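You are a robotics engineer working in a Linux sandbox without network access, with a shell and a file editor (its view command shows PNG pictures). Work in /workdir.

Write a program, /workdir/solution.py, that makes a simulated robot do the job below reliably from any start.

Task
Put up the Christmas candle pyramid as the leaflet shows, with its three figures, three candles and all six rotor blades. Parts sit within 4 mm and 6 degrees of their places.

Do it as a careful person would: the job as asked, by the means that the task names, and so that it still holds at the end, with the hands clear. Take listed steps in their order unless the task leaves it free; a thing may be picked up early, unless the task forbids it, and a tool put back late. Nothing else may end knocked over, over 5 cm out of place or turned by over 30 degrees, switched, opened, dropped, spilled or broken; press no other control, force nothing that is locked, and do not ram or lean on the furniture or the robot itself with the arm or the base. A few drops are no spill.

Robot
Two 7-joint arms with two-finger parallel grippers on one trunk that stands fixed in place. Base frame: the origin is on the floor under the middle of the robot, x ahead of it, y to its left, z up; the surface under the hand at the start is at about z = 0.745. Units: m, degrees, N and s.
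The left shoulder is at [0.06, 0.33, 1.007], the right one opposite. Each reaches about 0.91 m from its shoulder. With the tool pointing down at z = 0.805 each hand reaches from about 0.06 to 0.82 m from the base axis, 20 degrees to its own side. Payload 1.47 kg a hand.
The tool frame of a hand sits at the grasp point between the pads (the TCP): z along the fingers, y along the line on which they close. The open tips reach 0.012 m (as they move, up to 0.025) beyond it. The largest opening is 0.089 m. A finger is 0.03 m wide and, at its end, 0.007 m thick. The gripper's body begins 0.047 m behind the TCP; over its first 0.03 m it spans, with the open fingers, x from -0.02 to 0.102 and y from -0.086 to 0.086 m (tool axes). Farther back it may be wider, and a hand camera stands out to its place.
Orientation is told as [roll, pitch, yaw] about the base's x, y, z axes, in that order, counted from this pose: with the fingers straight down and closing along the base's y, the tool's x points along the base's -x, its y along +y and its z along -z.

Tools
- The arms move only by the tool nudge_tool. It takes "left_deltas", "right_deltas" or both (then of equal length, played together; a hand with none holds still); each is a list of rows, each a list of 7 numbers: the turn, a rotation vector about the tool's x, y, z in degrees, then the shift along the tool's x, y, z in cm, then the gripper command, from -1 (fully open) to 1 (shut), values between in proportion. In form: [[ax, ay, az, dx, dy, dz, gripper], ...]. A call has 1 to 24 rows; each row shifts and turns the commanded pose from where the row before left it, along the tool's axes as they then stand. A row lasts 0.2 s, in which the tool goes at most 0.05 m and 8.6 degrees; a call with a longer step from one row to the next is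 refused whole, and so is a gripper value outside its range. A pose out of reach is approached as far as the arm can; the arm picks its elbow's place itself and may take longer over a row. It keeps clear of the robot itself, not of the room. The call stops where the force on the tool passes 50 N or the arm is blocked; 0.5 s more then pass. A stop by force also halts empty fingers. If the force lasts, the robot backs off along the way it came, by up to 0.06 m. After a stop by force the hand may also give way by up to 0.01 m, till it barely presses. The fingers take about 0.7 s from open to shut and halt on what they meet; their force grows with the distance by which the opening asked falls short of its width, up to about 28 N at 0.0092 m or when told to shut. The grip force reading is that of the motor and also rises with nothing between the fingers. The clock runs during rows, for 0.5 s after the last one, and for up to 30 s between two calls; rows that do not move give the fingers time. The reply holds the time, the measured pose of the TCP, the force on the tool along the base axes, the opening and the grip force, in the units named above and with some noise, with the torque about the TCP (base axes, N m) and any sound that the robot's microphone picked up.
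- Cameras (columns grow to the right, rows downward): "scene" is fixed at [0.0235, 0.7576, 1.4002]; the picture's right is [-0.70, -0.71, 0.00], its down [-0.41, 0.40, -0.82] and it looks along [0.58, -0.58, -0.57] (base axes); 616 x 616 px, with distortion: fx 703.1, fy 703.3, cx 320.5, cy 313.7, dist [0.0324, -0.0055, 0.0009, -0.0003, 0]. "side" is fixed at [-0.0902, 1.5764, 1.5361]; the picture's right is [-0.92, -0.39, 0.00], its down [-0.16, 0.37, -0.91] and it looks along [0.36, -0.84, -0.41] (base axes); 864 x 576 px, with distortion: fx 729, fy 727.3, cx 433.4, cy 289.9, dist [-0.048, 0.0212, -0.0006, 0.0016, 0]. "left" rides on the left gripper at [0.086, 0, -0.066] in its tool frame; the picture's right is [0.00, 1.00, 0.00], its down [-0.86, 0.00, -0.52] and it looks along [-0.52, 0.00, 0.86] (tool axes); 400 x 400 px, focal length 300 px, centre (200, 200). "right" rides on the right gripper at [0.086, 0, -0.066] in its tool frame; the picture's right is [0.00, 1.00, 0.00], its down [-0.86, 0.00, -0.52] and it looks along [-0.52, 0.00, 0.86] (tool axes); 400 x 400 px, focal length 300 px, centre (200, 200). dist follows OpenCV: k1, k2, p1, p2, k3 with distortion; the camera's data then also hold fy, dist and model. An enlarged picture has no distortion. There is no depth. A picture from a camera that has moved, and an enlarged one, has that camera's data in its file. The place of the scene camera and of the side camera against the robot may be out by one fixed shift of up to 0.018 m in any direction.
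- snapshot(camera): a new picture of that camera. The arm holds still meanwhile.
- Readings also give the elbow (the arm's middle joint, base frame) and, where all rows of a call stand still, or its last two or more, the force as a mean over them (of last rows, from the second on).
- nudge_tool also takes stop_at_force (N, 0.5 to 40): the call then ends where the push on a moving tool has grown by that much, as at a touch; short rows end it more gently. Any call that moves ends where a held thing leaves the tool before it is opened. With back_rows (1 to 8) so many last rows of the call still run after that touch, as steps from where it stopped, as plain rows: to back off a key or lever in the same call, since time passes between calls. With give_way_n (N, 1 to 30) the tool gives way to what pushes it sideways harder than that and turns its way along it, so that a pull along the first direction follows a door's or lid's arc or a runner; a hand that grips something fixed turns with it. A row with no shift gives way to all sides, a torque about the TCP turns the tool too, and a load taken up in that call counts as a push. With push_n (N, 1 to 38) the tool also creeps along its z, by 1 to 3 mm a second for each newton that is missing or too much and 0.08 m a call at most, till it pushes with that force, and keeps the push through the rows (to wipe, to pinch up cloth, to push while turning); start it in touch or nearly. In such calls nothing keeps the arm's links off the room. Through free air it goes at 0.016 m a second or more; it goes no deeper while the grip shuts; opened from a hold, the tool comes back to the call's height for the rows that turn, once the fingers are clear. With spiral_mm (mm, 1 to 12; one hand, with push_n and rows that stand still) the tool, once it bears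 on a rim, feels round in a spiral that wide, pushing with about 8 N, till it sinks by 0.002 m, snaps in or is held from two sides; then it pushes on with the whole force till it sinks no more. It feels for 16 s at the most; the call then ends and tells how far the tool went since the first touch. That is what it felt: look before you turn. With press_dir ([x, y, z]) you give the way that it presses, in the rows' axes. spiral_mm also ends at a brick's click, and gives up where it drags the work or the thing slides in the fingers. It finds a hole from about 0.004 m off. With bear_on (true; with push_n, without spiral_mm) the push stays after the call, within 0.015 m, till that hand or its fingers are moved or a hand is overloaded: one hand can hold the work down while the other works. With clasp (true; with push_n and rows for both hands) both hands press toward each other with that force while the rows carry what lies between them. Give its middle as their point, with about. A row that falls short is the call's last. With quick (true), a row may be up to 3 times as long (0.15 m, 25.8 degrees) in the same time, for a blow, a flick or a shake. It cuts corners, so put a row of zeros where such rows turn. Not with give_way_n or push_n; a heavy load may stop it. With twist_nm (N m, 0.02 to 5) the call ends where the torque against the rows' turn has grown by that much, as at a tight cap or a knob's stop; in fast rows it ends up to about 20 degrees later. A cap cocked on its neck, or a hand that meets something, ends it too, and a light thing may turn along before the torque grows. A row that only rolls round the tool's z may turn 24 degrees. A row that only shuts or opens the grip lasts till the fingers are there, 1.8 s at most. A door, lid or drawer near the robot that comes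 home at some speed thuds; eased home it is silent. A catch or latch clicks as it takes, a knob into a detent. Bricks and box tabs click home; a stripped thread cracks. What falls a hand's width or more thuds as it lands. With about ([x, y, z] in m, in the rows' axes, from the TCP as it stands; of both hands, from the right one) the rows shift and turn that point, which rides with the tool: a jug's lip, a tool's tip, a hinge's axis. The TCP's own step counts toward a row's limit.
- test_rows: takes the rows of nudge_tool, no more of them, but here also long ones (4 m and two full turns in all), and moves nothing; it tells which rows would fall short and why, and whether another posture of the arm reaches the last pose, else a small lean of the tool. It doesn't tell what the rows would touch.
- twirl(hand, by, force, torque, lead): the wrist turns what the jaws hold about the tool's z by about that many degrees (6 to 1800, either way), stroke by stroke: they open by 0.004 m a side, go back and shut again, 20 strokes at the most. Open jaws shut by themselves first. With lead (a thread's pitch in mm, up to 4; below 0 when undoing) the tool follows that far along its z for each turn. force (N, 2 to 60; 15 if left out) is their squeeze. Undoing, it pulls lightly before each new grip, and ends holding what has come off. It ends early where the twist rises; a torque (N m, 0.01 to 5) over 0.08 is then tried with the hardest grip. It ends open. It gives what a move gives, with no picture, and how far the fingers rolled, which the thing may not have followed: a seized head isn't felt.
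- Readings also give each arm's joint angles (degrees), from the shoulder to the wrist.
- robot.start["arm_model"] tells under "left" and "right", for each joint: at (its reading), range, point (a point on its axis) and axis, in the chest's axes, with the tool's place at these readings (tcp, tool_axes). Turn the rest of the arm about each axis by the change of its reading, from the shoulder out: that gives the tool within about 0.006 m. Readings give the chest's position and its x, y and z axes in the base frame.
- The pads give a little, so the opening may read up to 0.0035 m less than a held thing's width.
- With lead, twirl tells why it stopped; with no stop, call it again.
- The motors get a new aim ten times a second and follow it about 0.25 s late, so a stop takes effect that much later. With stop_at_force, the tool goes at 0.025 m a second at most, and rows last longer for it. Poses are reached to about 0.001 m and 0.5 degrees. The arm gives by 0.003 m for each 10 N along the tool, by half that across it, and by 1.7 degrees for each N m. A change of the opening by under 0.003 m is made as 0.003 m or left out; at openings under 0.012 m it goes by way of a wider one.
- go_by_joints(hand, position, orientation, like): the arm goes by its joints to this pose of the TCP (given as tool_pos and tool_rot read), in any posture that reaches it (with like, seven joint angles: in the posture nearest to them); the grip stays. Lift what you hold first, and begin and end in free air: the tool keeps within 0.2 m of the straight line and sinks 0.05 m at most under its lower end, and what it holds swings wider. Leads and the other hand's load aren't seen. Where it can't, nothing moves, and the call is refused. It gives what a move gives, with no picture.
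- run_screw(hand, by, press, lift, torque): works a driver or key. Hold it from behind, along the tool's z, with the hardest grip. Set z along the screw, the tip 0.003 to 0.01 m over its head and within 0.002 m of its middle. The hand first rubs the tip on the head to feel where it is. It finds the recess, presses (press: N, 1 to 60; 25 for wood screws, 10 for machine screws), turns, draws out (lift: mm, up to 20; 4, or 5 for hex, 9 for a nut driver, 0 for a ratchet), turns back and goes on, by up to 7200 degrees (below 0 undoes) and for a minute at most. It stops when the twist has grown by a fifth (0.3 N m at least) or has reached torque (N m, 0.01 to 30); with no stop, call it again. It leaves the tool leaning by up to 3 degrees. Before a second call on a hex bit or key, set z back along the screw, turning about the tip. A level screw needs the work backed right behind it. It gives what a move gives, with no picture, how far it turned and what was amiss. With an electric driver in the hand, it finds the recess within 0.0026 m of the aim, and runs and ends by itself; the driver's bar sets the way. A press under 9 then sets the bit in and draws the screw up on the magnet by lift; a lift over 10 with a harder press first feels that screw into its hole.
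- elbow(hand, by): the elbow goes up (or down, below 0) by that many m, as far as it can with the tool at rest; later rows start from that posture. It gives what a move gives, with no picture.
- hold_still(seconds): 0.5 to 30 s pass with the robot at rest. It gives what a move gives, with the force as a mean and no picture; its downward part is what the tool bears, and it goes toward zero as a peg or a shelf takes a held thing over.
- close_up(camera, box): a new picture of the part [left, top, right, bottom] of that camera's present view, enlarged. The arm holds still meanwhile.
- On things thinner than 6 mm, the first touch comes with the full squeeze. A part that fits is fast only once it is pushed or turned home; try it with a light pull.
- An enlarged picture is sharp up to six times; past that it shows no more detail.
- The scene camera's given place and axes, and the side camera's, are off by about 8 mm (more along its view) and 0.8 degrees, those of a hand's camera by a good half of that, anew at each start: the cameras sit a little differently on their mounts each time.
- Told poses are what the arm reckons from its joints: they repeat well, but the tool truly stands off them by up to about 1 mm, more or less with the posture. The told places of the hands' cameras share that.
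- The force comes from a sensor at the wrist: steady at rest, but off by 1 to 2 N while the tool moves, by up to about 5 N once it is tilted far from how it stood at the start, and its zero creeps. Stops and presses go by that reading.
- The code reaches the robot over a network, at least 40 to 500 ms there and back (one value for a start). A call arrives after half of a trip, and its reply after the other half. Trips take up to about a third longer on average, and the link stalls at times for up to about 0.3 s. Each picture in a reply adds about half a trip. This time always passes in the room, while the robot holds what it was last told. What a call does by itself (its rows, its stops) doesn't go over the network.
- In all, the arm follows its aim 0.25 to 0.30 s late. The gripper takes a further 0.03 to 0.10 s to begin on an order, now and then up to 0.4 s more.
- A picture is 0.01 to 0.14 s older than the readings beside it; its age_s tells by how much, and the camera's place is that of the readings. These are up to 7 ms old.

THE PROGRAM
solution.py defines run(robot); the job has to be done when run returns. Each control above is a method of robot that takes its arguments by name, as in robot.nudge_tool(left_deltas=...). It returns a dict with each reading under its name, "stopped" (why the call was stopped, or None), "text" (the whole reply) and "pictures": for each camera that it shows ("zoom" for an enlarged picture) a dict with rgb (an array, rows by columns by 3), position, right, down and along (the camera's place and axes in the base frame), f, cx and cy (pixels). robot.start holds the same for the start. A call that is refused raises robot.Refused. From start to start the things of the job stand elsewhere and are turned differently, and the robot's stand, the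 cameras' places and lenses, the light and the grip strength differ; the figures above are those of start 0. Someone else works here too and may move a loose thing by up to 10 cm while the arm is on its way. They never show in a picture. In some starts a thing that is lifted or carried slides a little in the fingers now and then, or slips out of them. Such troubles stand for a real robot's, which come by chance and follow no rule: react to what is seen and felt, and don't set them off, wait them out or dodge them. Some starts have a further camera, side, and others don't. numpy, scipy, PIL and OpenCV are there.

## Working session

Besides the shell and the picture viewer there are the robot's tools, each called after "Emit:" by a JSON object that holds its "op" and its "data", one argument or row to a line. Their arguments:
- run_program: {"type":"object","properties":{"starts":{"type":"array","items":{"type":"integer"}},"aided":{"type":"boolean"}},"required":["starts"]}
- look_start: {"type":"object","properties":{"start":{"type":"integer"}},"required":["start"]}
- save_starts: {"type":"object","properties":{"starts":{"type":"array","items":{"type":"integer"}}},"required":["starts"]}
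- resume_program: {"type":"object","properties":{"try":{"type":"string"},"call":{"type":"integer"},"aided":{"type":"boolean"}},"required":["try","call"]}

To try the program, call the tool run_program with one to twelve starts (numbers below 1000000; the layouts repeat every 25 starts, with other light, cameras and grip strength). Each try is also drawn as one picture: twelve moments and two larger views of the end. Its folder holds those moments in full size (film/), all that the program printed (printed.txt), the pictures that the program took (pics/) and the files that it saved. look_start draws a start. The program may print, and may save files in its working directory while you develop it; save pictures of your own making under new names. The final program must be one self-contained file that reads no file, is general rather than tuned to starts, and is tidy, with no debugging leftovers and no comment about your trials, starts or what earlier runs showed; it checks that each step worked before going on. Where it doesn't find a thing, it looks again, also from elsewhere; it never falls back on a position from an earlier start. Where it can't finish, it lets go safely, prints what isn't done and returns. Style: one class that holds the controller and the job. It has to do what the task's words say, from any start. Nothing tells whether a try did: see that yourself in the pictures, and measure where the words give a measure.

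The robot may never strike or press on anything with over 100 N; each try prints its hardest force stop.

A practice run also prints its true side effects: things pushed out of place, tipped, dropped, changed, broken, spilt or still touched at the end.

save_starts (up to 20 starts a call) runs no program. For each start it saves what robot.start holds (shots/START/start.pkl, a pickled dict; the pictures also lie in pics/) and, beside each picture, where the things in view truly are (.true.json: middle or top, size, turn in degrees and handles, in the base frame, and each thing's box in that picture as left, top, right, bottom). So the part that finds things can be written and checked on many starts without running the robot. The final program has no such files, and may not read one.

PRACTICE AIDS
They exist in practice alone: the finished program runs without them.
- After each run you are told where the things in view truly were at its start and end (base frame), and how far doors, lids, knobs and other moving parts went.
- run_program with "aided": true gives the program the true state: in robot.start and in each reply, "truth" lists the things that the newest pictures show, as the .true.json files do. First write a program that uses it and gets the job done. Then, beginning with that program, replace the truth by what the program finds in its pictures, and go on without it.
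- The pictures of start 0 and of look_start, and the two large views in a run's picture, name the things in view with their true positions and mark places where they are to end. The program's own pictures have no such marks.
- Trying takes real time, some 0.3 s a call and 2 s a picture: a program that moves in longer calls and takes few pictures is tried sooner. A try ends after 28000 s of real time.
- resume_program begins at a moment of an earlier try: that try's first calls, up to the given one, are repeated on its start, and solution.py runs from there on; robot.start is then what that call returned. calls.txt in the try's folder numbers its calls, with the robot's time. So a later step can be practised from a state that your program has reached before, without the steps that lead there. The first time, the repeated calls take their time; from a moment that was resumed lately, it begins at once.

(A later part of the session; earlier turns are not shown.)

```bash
        return poses[good[np.argmax(worth)]]

    def locate(self, thing, views, spread, members=(), angles=(0,)):
        """Fits a thing, with these of its parts, to the views; tells the share of its edges that they confirm."""
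        sights = [(view, member.shape, inverse(thing.pose) @ member.pose) for member in (thing, *members) for view in views]
        others = self.surroundings(*(self.family(thing) if len(angles) > 1 else [thing]))
        fits = [(*fit(sights, thing.pose @ turn("z", angle), spread, others=others), angle) for angle in angles]
        pose, support, _ = max(fits, key=lambda result: result[1] - abs(result[2]) / 3000)
        if support > SEEN:
            self.relocate(thing, pose)
        return support

    def locate_holder(self, holder, view):
        """Finds what is to take a part in a wide view; the turntable and the hub may have spun."""
        members = [child for child in self.children(holder) if child.kind in (*FIGURES, "blade")]
        for reach in (60, 180) if holder.kind in ("turntable", "hub") else (0,):
            if self.locate(holder, [view], PLAY[holder.kind], members, range(-reach, reach + 1, 20)) > SEEN:
                return True
        return False

    def check_grip(self, view):
        """Measures how the held part sits in the fingers, where it may have slid."""
        load, view.load = self.held[view.side], []
        sights, pivot = [(view, load.shape, np.eye(4))], view.tool @ shift(0, 0, TIP - 0.01)
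        pose, support = fit(sights, view.tool @ load.gripped, (0.6, 0.4, 0.6, 1.5, 2, 1.5), pivot)
        slid, better = fit(sights, view.tool @ load.gripped, (5, 0.5, 5, 2, 12, 2), pivot)
        if better > support + 0.08:
            pose, load.gripped = slid, inverse(view.tool) @ slid
        load.in_hand, view.load = inverse(view.tool) @ pose, [(load.shape, pose)]

    # ------------------------------------------------------------ planning

    def hand_costs(self, hand, thing, tools, width, rise):
        """The cost of having the hand at each tool pose, and of its way in and up; infinite where it can't be."""
        obstacles, arm = self.obstacles(thing), self.arms[hand]
        joints, costs = solve(arm, tools)
        gaps = clearance(link_balls(arm, joints), obstacles) - 8 * MM
        for poses, far in ((tools, False), (tools @ shift(0, 0, -0.02), False), (tools @ BACK_OFF, True),
                           (shift(0, 0, rise / 2) @ tools, False), (shift(0, 0, rise) @ tools, True)):
            live = np.isfinite(costs) & (gaps > MM)
            if live.any():
                gaps[live] = np.minimum(gaps[live], clearance(carried(poses[live], whole_hand(width + 2 * SLACK)),
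                                                              obstacles, 12 * MM))
                if far:
                    costs[live] = np.maximum(costs[live], solve(arm, poses[live], joints[live])[1])
        return costs + squeeze(gaps)

    def chart(self, thing, pose, rise):
        """The tool poses for a thing at a pose, by grip and spin, with a first guess of their cost for each hand."""
        grips, obstacles = GRIPS[thing.kind], self.obstacles(thing)
        tools = levelled(thing.kind, pose) @ spins(thing.kind) @ np.array([grip.pose for grip in grips])[:, None]
        sketches = {width: hand_sketch(width + 2 * SLACK) for width in {grip.width for grip in grips}}
        sketches = np.array([sketches[grip.width] for grip in grips])
        gaps = np.where(tools[..., 2, 2] < -0.2, 1.0, 0.0)
        for part in np.split(sketches, [12], 1):
            live = np.nonzero(gaps > MM)
            gaps[live] = np.minimum(gaps[live], clearance(carried(tools[live], part[live[0]]), obstacles, 12 * MM))
        costs, live = np.array([squeeze(gaps)] * 2), gaps > MM
        if live.any():
            _, some, index = np.unique(np.round(tools[live][:, :3, :2].reshape(-1, 6), 2), True, True, axis=0)
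            for hand, mine in zip(HANDS, costs):
                mine[live] += solve(self.arms[hand], tools[live][some])[1][index.ravel()] + 0.15 * self.parked[hand]
        # After failures, chance leads to other ways of doing it.
        whims = 0.5 * min(thing.failures, 3) * (self.luck.random((2, 1, len(tools[0]))) + self.luck.random((len(grips), 1)))
        return Record(pose=pose, rise=rise, tools=tools, costs=costs + whims + 0.15, whims=whims,
                      checked=np.zeros((2, len(grips)), bool))

    def seat_costs(self, kind):
        """The holder, its open places and their cost: far ones go first, and the rotor stays in balance."""
        holder, seats = self.free_seats(kind)
        places = np.array([(holder.pose @ seat)[:3, 3] for seat in seats])
        if kind == "blade":
            weight = sum(child.seat[:3, 0] for child in self.children(holder))
            return holder, seats, np.array([0.6 * norm(weight + seat[:3, 0]) for seat in seats])
        return holder, seats, (kind in FIGURES) * 15 * (norm(places[:, :2]).max() - norm(places[:, :2]))

    def stopovers(self, thing):
        """Free places between and on the trays where a thing can be laid down for another grip."""
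        trays, others = self.all_of("frame tray", "blade tray"), self.obstacles(thing)
        lines = [apply(holder.pose, np.linspace([-0.1, 0, 0], [0.1, 0, 0], 9)) for holder in trays]
        spots = np.vstack([lines[0] + share * (lines[1] - lines[0]) for share in np.linspace(-0.15, 1.15, 33)])
        spots[:, 2] = TABLE + 6 * MM * (clearance(dots(spots + 3 * MM * UP)[:, None], trays, table=False) < 0)
        disc = np.array([polar((thing.shape.radius + 5 * MM) * np.sqrt(i / 150), 137.5 * i) + 3 * MM * UP for i in range(151)])
        spots = spots[clearance(np.array([dots(spot + disc) for spot in spots]), others, table=False) > 2 * MM]
        room = clearance(dots(spots + 0.05 * UP)[:, None], self.obstacles(thing, *trays), 0.15, table=False)
        chosen = []
        for spot in spots[np.argsort(-room)]:
            if len(chosen) < 4 and all(norm(spot - other) > 0.1 for other in chosen):
                chosen.append(spot)
        poses = [shift(*spot) @ turn("z", angle) @ LYING.get(thing.kind, np.eye(4)) @ shift(*-thing.shape.middle)
                 for spot, angle in product(chosen, range(0, 360, 45))]
        return [shift(0, 0, pose_floor[2] - TABLE - lowest(thing.shape, pose)) @ pose
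                for pose, pose_floor in zip(poses, np.repeat(chosen, 8, 0))]

    def cheapest_way(self, thing, start, ends, extras, stops):
        """The best grip from the start to one of the ends, or to a stop from which another grip gets there."""
        grips, charts = GRIPS[thing.kind], [start, *ends, *stops]
        own = np.array([grip.cost for grip in grips])
        exact = np.where([grip.exact for grip in grips], own, np.inf)
        best, count = np.array([chart.costs.min(-1) for chart in charts]), len(ends) + 1
        for _ in range(500):
            finishes = best[1:count] + extras[:, None, None] + exact
            onward = best[count:] + finishes.min(0)
            totals = best[0] + np.vstack([finishes, best[count:] + own + onward.min((1, 2), keepdims=True) + 1.5])
            target, side, grip = np.unravel_index(np.argmin(totals), totals.shape)
            if np.isinf(totals.min()):
                break
            needs = [(0, side, grip), (target + 1, side, grip)]
            if target + 1 >= count:
                second = np.unravel_index(np.argmin(onward[target + 1 - count]), best[0].shape)
                needs += [(target + 1, *second), (1 + np.argmin(finishes[:, second[0], second[1]]), *second)]
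            for index, *choice in needs:
                chart, choice = charts[index], tuple(choice)
                if not chart.checked[choice]:
                    live = np.isfinite(chart.costs[choice])
                    chart.costs[choice][live] = chart.whims[choice][live] + 0.15 * self.parked[HANDS[choice[0]]] + self.hand_costs(
                        HANDS[choice[0]], thing, chart.tools[choice[1]][live], grips[choice[1]].width, chart.rise)
                    chart.checked[choice], best[index][choice] = True, chart.costs[choice].min()
                    break
            else:
                tool = start.tools[grip, np.argmin(start.costs[side, grip])]
                return Record(cost=totals.min(), hand=HANDS[side], thing=thing, width=grips[grip].width,
                              grip=inverse(thing.pose) @ tool, stop=charts[target + 1].pose if target + 1 >= count else None)
        return None

    def plan(self, thing):
        """How to take a thing so that it gets to its place, by way of a stop-over if need be; or None."""
        holder, seats, extras = self.seat_costs(thing.kind)
        start = self.chart(thing, thing.pose, LIFT)
        ends = [self.chart(thing, holder.pose @ seat, SEATS[thing.kind].free + 0.02) for seat in seats]
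        plan = self.cheapest_way(thing, start, ends, extras, [])
        if (not plan or plan.cost > 7 + 5 * thing.moves) and np.isfinite(start.costs).any():
            plan = self.cheapest_way(thing, start, ends, extras, [self.chart(thing, pose, LIFT) for pose in self.stopovers(thing)])
        return plan

    def best_hold(self, hand, poses, extras, rise):
        """The handiest of these poses for the held part: its number and the tool pose for it, or None."""
        load, tool = self.held[hand], self.tool(hand)
        tools = np.array([pose @ spins(load.kind) @ inverse(load.in_hand) for pose in poses])
        costs = self.hand_costs(hand, load, tools.reshape(-1, 4, 4), load.width, rise).reshape(len(poses), -1)
        costs += np.array(extras)[:, None] + 0.1 * np.array([norm(twist(tool, row)) for row in tools])
        best = np.unravel_index(np.argmin(costs), costs.shape)
        return (best[0], tools[best]) if np.isfinite(costs[best]) else None

    def is_covered(self, thing):
        """Whether another loose thing lies on it."""
        points = apply(thing.pose, thinned(thing.shape.skin, 3 * MM))
        loose = [other for other in self.obstacles(thing) if other.kind in SEATS and not other.parent]
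        return clearance(dots(np.vstack([points + rise * MM * UP for rise in (5, 12, 20)])), loose, table=False) < -0.5 * MM

    # ------------------------------------------------------------ taking and placing

    def inspect(self, hand, thing, base):
        """Finds a thing's exact pose from two views near a tool pose; False if it is not there."""
        points, views = apply(thing.pose, thinned(thing.shape.skin, thing.shape.radius / 3)), []
        self.move(hand, self.outlook(hand, shift(0, 0, 0.03) @ base, points, [thing], base, (0, -20, 20)))
        views.append(self.picture(hand))
        before = thing.pose
        if self.locate(thing, views, (2.5, 2.5, 2, 4, 4, 4)) < SEEN:
            return False
        self.move(hand, self.outlook(hand, base, points, [thing], self.tool(hand)))
        views.append(self.picture(hand, apply(thing.pose, thing.shape.skin)))
        thing.pose, support = fit([(view, thing.shape, np.eye(4)) for view in views], thing.pose, (2, 2, 2, 3, 3, 3),
                                  others=self.surroundings(thing))
        return support > SEEN and norm((thing.pose - before)[:3, 3]) < 0.03

    def take(self, plan):
        """Looks closely at a thing, grips it and lifts it."""
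        hand, thing = plan.hand, plan.thing
        self.clear_for(hand)
        self.set_jaws(hand, plan.width + 2 * SLACK)
        if not self.inspect(hand, thing, thing.pose @ plan.grip @ BACK_OFF):
            self.lose(thing)
            raise Setback(f"the {thing.kind} is not where it was")
        if self.note_if_seated(thing):
            return
        goal = thing.pose @ plan.grip
        if clearance(carried(goal, whole_hand(plan.width + 2 * SLACK)), self.obstacles(thing)) < -0.5 * MM:
            raise Setback(f"the {thing.kind} lies otherwise than it seemed")
        self.move(hand, goal @ shift(0, 0, -0.035))
        if self.glide(hand, goal @ shift(0, 0, -0.01), 5 * MM, touch=5):
            self.glide(hand, goal, 2 * MM, touch=4)
        if norm((self.tool(hand) - goal)[:3, 3]) > 2.5 * MM:
            self.glide(hand, goal @ BACK_OFF)
            raise Setback(f"the fingers met something on their way to the {thing.kind}")
        self.set_jaws(hand, 0)
        if not -4.5 * MM < self.gap(hand) - plan.width < 2.5 * MM:
            self.set_jaws(hand, max(plan.width, self.gap(hand)) + 2 * SLACK)
            self.glide(hand, goal @ BACK_OFF)
            raise Setback(f"the fingers did not close on the {thing.kind}")
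        thing.gripped = inverse(self.tool(hand)) @ thing.pose
        thing.gripped[1, 3] -= apply(thing.gripped, apply(plan.grip, np.array([0, 0, TIP - 0.005])))[1]
        thing.in_hand, thing.width, thing.stop, thing.origin, thing.tries = thing.gripped, plan.width, plan.stop, thing.pose, 0
        self.held[hand] = thing
        if not self.slide(hand, LIFT * UP, 3 * MM, touch=15):
            self.release(hand)
            raise Setback(f"the {thing.kind} is caught")

    def release(self, hand):
        load = self.held[hand]
        load.pose, self.held[hand] = self.load_pose(hand), None
        self.set_jaws(hand, load.width + 2 * SLACK)
        self.glide(hand, self.aim[hand] @ BACK_OFF, 5 * MM, touch=5)

    def put_down(self, hand):
        """Sets the held part on its stop-over, or else where it came from or on any free place."""
        load = self.held[hand]
        choice = self.best_hold(hand, [load.origin if load.stop is None else load.stop], [0], LIFT)
        for rise in () if choice else (0, 0.012):
            poses = [shift(0, 0, rise) @ pose for pose in self.stopovers(load)]
            choice = choice or poses and self.best_hold(hand, poses, np.zeros(len(poses)), LIFT)
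        if not choice:
            raise Setback(f"there is no place for the {load.kind}")
        self.move(hand, shift(0, 0, LIFT) @ choice[1])
        self.slide(hand, -(LIFT - 0.008) * UP, 4 * MM, touch=4) and self.slide(hand, -0.011 * UP, MM, touch=3)
        self.release(hand)
        load.moves += 1

    def insert(self, hand, goal):
        """Feels the held part into its seat, where goal is its pose; False if it found no way in."""
        load, axis = self.held[hand], goal[:3, 2]
        depth, spacing = SEATS[load.kind].depth, (0.5 if load.kind == "blade" else 1.0) * MM

        def height():
            return (self.load_pose(hand) - goal)[:3, 3] @ axis

        self.slide(hand, (depth + 2.5 * MM - height()) * axis, 2 * MM, touch=4)
        for i in range(6 + 4 * load.tries):
            aside = goal[:3, :3] @ polar(spacing * np.sqrt(i), 137.5 * i + 60 * load.tries)
            miss = (self.load_pose(hand) - goal)[:3, 3] - height() * axis - aside
            if norm(miss) > 0.35 * MM:
                self.slide(hand, -0.75 * miss)
            at_rest = self.force(hand)
            for push in (3.5, 6, 8):
                self.slide(hand, -(height() + 4 * MM) * axis, MM, touch=push)
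                if not 1.5 * MM < height() < depth - 3 * MM:
                    break
                # It is in, but binds: the hand follows the sideways push.
                pushed = self.force(hand) - at_rest
                self.slide(hand, 0.2 * MM * (pushed - (pushed @ axis) * axis) + 0.7 * MM * axis)
            if height() < min(0.4 * depth, 4 * MM):
                return True
            self.slide(hand, (depth + 2.5 * MM - height()) * axis, 3 * MM)
        self.slide(hand, (SEATS[load.kind].free + 0.015 - height()) * axis, 3 * MM)
        return False

    def choose_seat(self, hand):
        """The holder, and the pose on it, for the held part; None if the grip allows none."""
        load = self.held[hand]
        holder, seats, extras = self.seat_costs(load.kind)
        choice = self.best_hold(hand, [holder.pose @ seat for seat in seats], extras, SEATS[load.kind].free + 0.02)
        return choice and (holder, inverse(holder.pose) @ choice[1] @ load.in_hand)

    def place(self, hand, holder, seat):
        """Brings the held part to its place, looking on the way, sets it in and checks it."""
        load = self.held[hand]
        free = SEATS[load.kind].free
        pegs = self.all_of("pillar") if load.kind == "yoke" else []

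        def hover(height):
            return holder.pose @ seat @ shift(0, 0, free + height) @ inverse(load.in_hand)

        def mouth(radius):
            ring = around(66, 10, 3) if pegs else around(radius, free / MM, 8)
            return (holder.pose @ seat @ np.array(ring))[:, :3, 3]

        self.move(hand, self.outlook(hand, hover(0.035), mouth(8), [holder, *pegs], hover(0.01), (0, -25, 25)))
        views = [self.picture(hand)]
        self.check_grip(views[0])
        if not self.locate_holder(holder, views[0]):
            self.find_plinth()
            raise Setback(f"the {holder.kind} is not where it was")
        _, seat = self.choose_seat(hand) or (None, None)
        if seat is None:
            raise Setback(f"the {load.kind} can't be set in with this grip")
        self.move(hand, self.outlook(hand, hover(0.012), mouth(8), [holder, *pegs], self.tool(hand)))
        views.append(self.picture(hand, mouth(30)))
        if self.locate(holder, views, PLAY[holder.kind], pegs) < SEEN:
            raise Setback(f"the {holder.kind} can't be made out")
        self.move(hand, hover(0.007))
        views.append(self.picture(hand, np.vstack([mouth(15), apply(self.load_pose(hand), load.shape.skin)])))
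        self.check_grip(views[-1])
        self.locate(holder, views, np.multiply(PLAY[holder.kind], 0.5), pegs)
        self.glide(hand, hover(0.004), 2 * MM, touch=4)
        if not self.insert(hand, holder.pose @ seat):
            raise Setback(f"the {load.kind} did not go in")
        self.release(hand)
        self.verify(hand, load, holder, seat)

    def verify(self, hand, thing, holder, seat):
        """Checks that a thing has stayed in its place."""
        thing.pose = holder.pose @ seat
        view = self.picture(hand, np.vstack([apply(part.pose, part.shape.skin) for part in (thing, holder)[:1 + (holder.kind == "hub")]]))
        if holder.kind == "hub":
            self.locate(holder, [view], PLAY["hub"])
            thing.pose = holder.pose @ seat
        thing.pose, support = fit([(view, thing.shape, np.eye(4))], thing.pose, (0.5, 0.5, 2.5, 3, 3, 3), thing.pose,
                                  self.surroundings(thing))
        if support < SEEN or not self.note_if_seated(thing):
            self.look_again(thing)

    def look_again(self, thing):
        """Measures a thing anew from two sides."""
        middle = apply(thing.pose, thing.shape.middle)
        views = self.survey([(middle, 0.16 + thing.shape.radius, 20, side) for side in (35, -35)])
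        if self.locate(thing, views, (2.5, 2.5, 2.5, 5, 5, 5)) < SEEN:
            self.lose(thing)
            raise Setback(f"the {thing.kind} is not where it should be")
        self.note_if_seated(thing)

    # ------------------------------------------------------------ the job

    def get_ready(self):
        """Raises the hands and checks their cameras."""
        for hand in HANDS:
            self.slide(hand, max(0, 1.08 - self.tool(hand)[2, 3]) * UP, 0.04)
        for hand, outward in (("right", -1), ("left", 1)):
            self.clear_for(hand)
            results = []
            for side in (10, 25, -5, 40):
                if not results or results[-1][1] < 0.68:
                    self.go_to(hand, [shift(0.58, outward * 0.2, 1.05) @ leaning(-outward * side, 48)])
                    results.append(self.calibrate(hand))
            self.mount_error[hand] = max(results, key=lambda result: result[1])[0]

    def deliver(self, hand):
        load = self.busy_with = self.held[hand]
        choice = load.stop is None and load.tries < 3 and load.kind in self.due() and self.choose_seat(hand)
        try:
            self.place(hand, *choice) if choice else self.put_down(hand)
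        finally:
            load.tries += 1

    def fetch(self):
        """Takes the next part: awkward ones first, while there is a choice of places."""
        loose = [thing for thing in self.all_of(*self.due()) if not thing.parent]
        loose.sort(key=lambda thing: (self.is_covered(thing), thing.failures // 2, -round(tilt(thing.pose) / 20)))
        for self.busy_with in loose:
            plan = self.plan(self.busy_with)
            if plan:
                return self.take(plan)
        self.look_again(self.busy_with)
        raise Setback(f"no grip suits the {self.busy_with.kind}")

    def advance(self):
        """Takes the next step of the job."""
        holding, self.busy_with = [hand for hand in HANDS if self.held[hand]], None
        if holding:
            self.deliver(holding[0])
        elif self.missing():
            self.search()
        else:
            self.fetch()

    def recover(self):
        """After a setback: counts it against the thing in hand, and lifts the hands out of tight spots."""
        if self.busy_with:
            self.busy_with.failures += 1
        for hand in HANDS:
            if self.room(hand, self.joints(hand)[None])[0] < 5 * MM:
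                self.slide(hand, 0.02 * UP, 4 * MM, touch=5)

    def build(self):
        setbacks = 0
        while self.due() and setbacks < 40 and self.vain_searches < 4:
            try:
                self.advance()
            except Setback as setback:
                print(f"Setback: {setback}.")
                setbacks += 1
                with suppress(Setback):
                    self.recover()

    def leave(self):
        """Lets go of whatever is still held, and takes the hands clear."""
        for hand in HANDS:
            with suppress(Setback):
                if self.held[hand]:
                    self.put_down(hand)
            with suppress(Setback):
                if self.held[hand]:
                    self.slide(hand, (TABLE - self.tool(hand)[2, 3]) * UP, 4 * MM, touch=3)
                    self.release(hand)
        for hand in HANDS:
            with suppress(Setback):
                self.park(hand)

    def run(self):
        with suppress(Setback):
            self.get_ready()
            self.build()
        self.leave()
        undone = [f"{self.to_do(kind)} x {kind}" for kinds in ORDER for kind in kinds if self.to_do(kind)]
        print("Not done: " + ", ".join(undone) if undone else "The pyramid is up.")


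def run(robot):
    PyramidBuilder(robot).run()
E
python3 - <<'E'
s=open('/workdir/src/a_geo.py').read()
s=s.replace("from itertools import product","from contextlib import suppress\nfrom itertools import product")
open('/workdir/src/a_geo.py','w').write(s)
s=open('/workdir/src/d_grip.py').read()
s=s.replace("TIP = tip_depth","KEYED = (\"yoke\", \"blade\")\nTIP = tip_depth")
s=s.replace("if len(spins(kind)) > 3 and abs","if kind not in KEYED and abs")
open('/workdir/src/d_grip.py','w').write(s)
s=open('/workdir/src/d_find.py').read()
s=s.replace("# The trays' racks","# The share of its edges that pictures must confirm for a thing to be there.\nSEEN = 0.42\n# The trays' racks")
s=s.replace('''def in_racks(views, known):
    """Things that the views''','''def in_racks(wanted, views, known):
    """Things of the wanted kinds that the views''')
s=s.replace('''        for kind, place in product(kinds, places if tray_seen.kind == holder else ()):''','''        for kind, place in product([kind for kind in kinds if kind in wanted], places if tray_seen.kind == holder else ()):''')
open('/workdir/src/d_find.py','w').write(s)
E
sed -i 's/in_racks(V,known)/in_racks(list(KIT),V,known)/' tmp/d2.py
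cat > tmp/t2.py <<'E'
exec(open('tmp/o.py').read()); exec(open('tmp/tr.py').read())
# offline planner test
def desc(T): return f'az{heading(T[:3, 2]):.0f} ln{angle_between(T[:3, 2], -UP):.0f}{"" if T[2, 0] > -.05 else "L"}'
for s in map(int,sys.argv[1:]):
    st=pickle.load(open(f'shots/{s%25}/start.pkl','rb'))
    b=PyramidBuilder(Record(start=st)); T0=time.time()
    b.things=[Record(kind=k,shape=SHAPES[k],pose=P,parent=None,seat=None,failures=0,moves=0) for k,P in pickle.load(open(f'tmp/known{s}.pkl','rb'))]
    out=[]
    for kinds in ORDER:
        while True:
            loose=[t for t in b.all_of(*kinds) if not t.parent]
            if not loose: break
            loose.sort(key=lambda thing: (b.is_covered(thing), thing.failures // 2, -round(tilt(thing.pose) / 20)))
            t0=time.time()
            for t in loose:
                p=b.plan(t)
                if p: break
                out.append(f'[NO {t.kind} {p6(t.pose).round().astype(int).tolist()}]')
            if not p: t.parent,seats=b.free_seats(t.kind); t.seat=seats[0]; t.pose=t.parent.pose@t.seat; continue
            line=f'{t.kind[:3]}{tilt(t.pose):.0f} {p.hand[0]} {p.cost:.1f} {desc(t.pose@p.grip)}'
            if p.stop is not None: t.pose=p.stop; t.moves+=1; line+=f' STOP {p6(p.stop)[:2].round()}'
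            else:
                t.in_hand=inverse(p.grip); t.width=p.width; b.held[p.hand]=t; c=b.choose_seat(p.hand); b.held[p.hand]=None
                if not c: line+=' NOSEAT'; c=b.free_seats(t.kind); c=c[0],c[1][0]
                t.pose=c[0].pose@c[1]; line+='>'+desc(t.pose@p.grip); assert b.note_if_seated(t)
            b.parked={h:h!=p.hand for h in HANDS}
            if p.cost>3 or time.time()-t0>8 or 'STOP' in line: out.append(line+f' {time.time()-t0:.0f}s')
    print(s,round(time.time()-T0),'; '.join(out),flush=True)
E
export OMP_NUM_THREADS=1 OPENBLAS_NUM_THREADS=1; (python3 tmp/t2.py 27 > tmp/d4a.txt 2>&1 &) ; python3 tmp/t2.py 25 46; cat tmp/d4a.txt
```

```text
25 22 bla34 l 3.5 az-43 ln42>az-75 ln45 1s; bla29 l 3.6 az-43 ln27>az45 ln15L 1s; bla4 l 5.4 az-93 ln53>az-15 ln55 1s; bla4 r 4.1 az93 ln48>az45 ln45 1s; bla5 r 7.0 az103 ln10 STOP [537.  49.] 5s; bla33 l 3.0 az-20 ln62>az-75 ln45 0s
46 38 bla36 r 3.9 az112 ln47>az35 ln25 1s; bla38 r 6.8 az101 ln16 STOP [503.  38.] 4s; bla27 r 3.4 az67 ln55>az95 ln45 1s; bla3 r 3.8 az-90 ln42>az95 ln45 1s; bla3 r 5.2 az91 ln58>az-25 ln55 1s; bla4 l 6.9 az97 ln9 STOP [518. 517.] 6s
27 28 sno95 r 3.1 az-88 ln35L>az88 ln60 2s; fir97 r 7.7 az162 ln37L STOP [504. 153.] 4s; fir94 l 3.5 az90 ln64>az-105 ln30L 1s; fir97 r 3.5 az163 ln22L>az11 ln75 1s; bla34 r 4.8 az66 ln60>az90 ln45 1s; bla33 r 4.0 az68 ln44>az-30 ln25 1s; bla5 l 3.5 az-104 ln12>az30 ln15 0s; bla5 r 3.8 az94 ln48>az30 ln45 1s; bla4 r 3.7 az-93 ln42>az90 ln45 0s; bla5 r 6.4 az112 ln9 STOP [457. -38.] 5s; bla33 r 3.2 az-44 ln38>az-30 ln35 1s
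```

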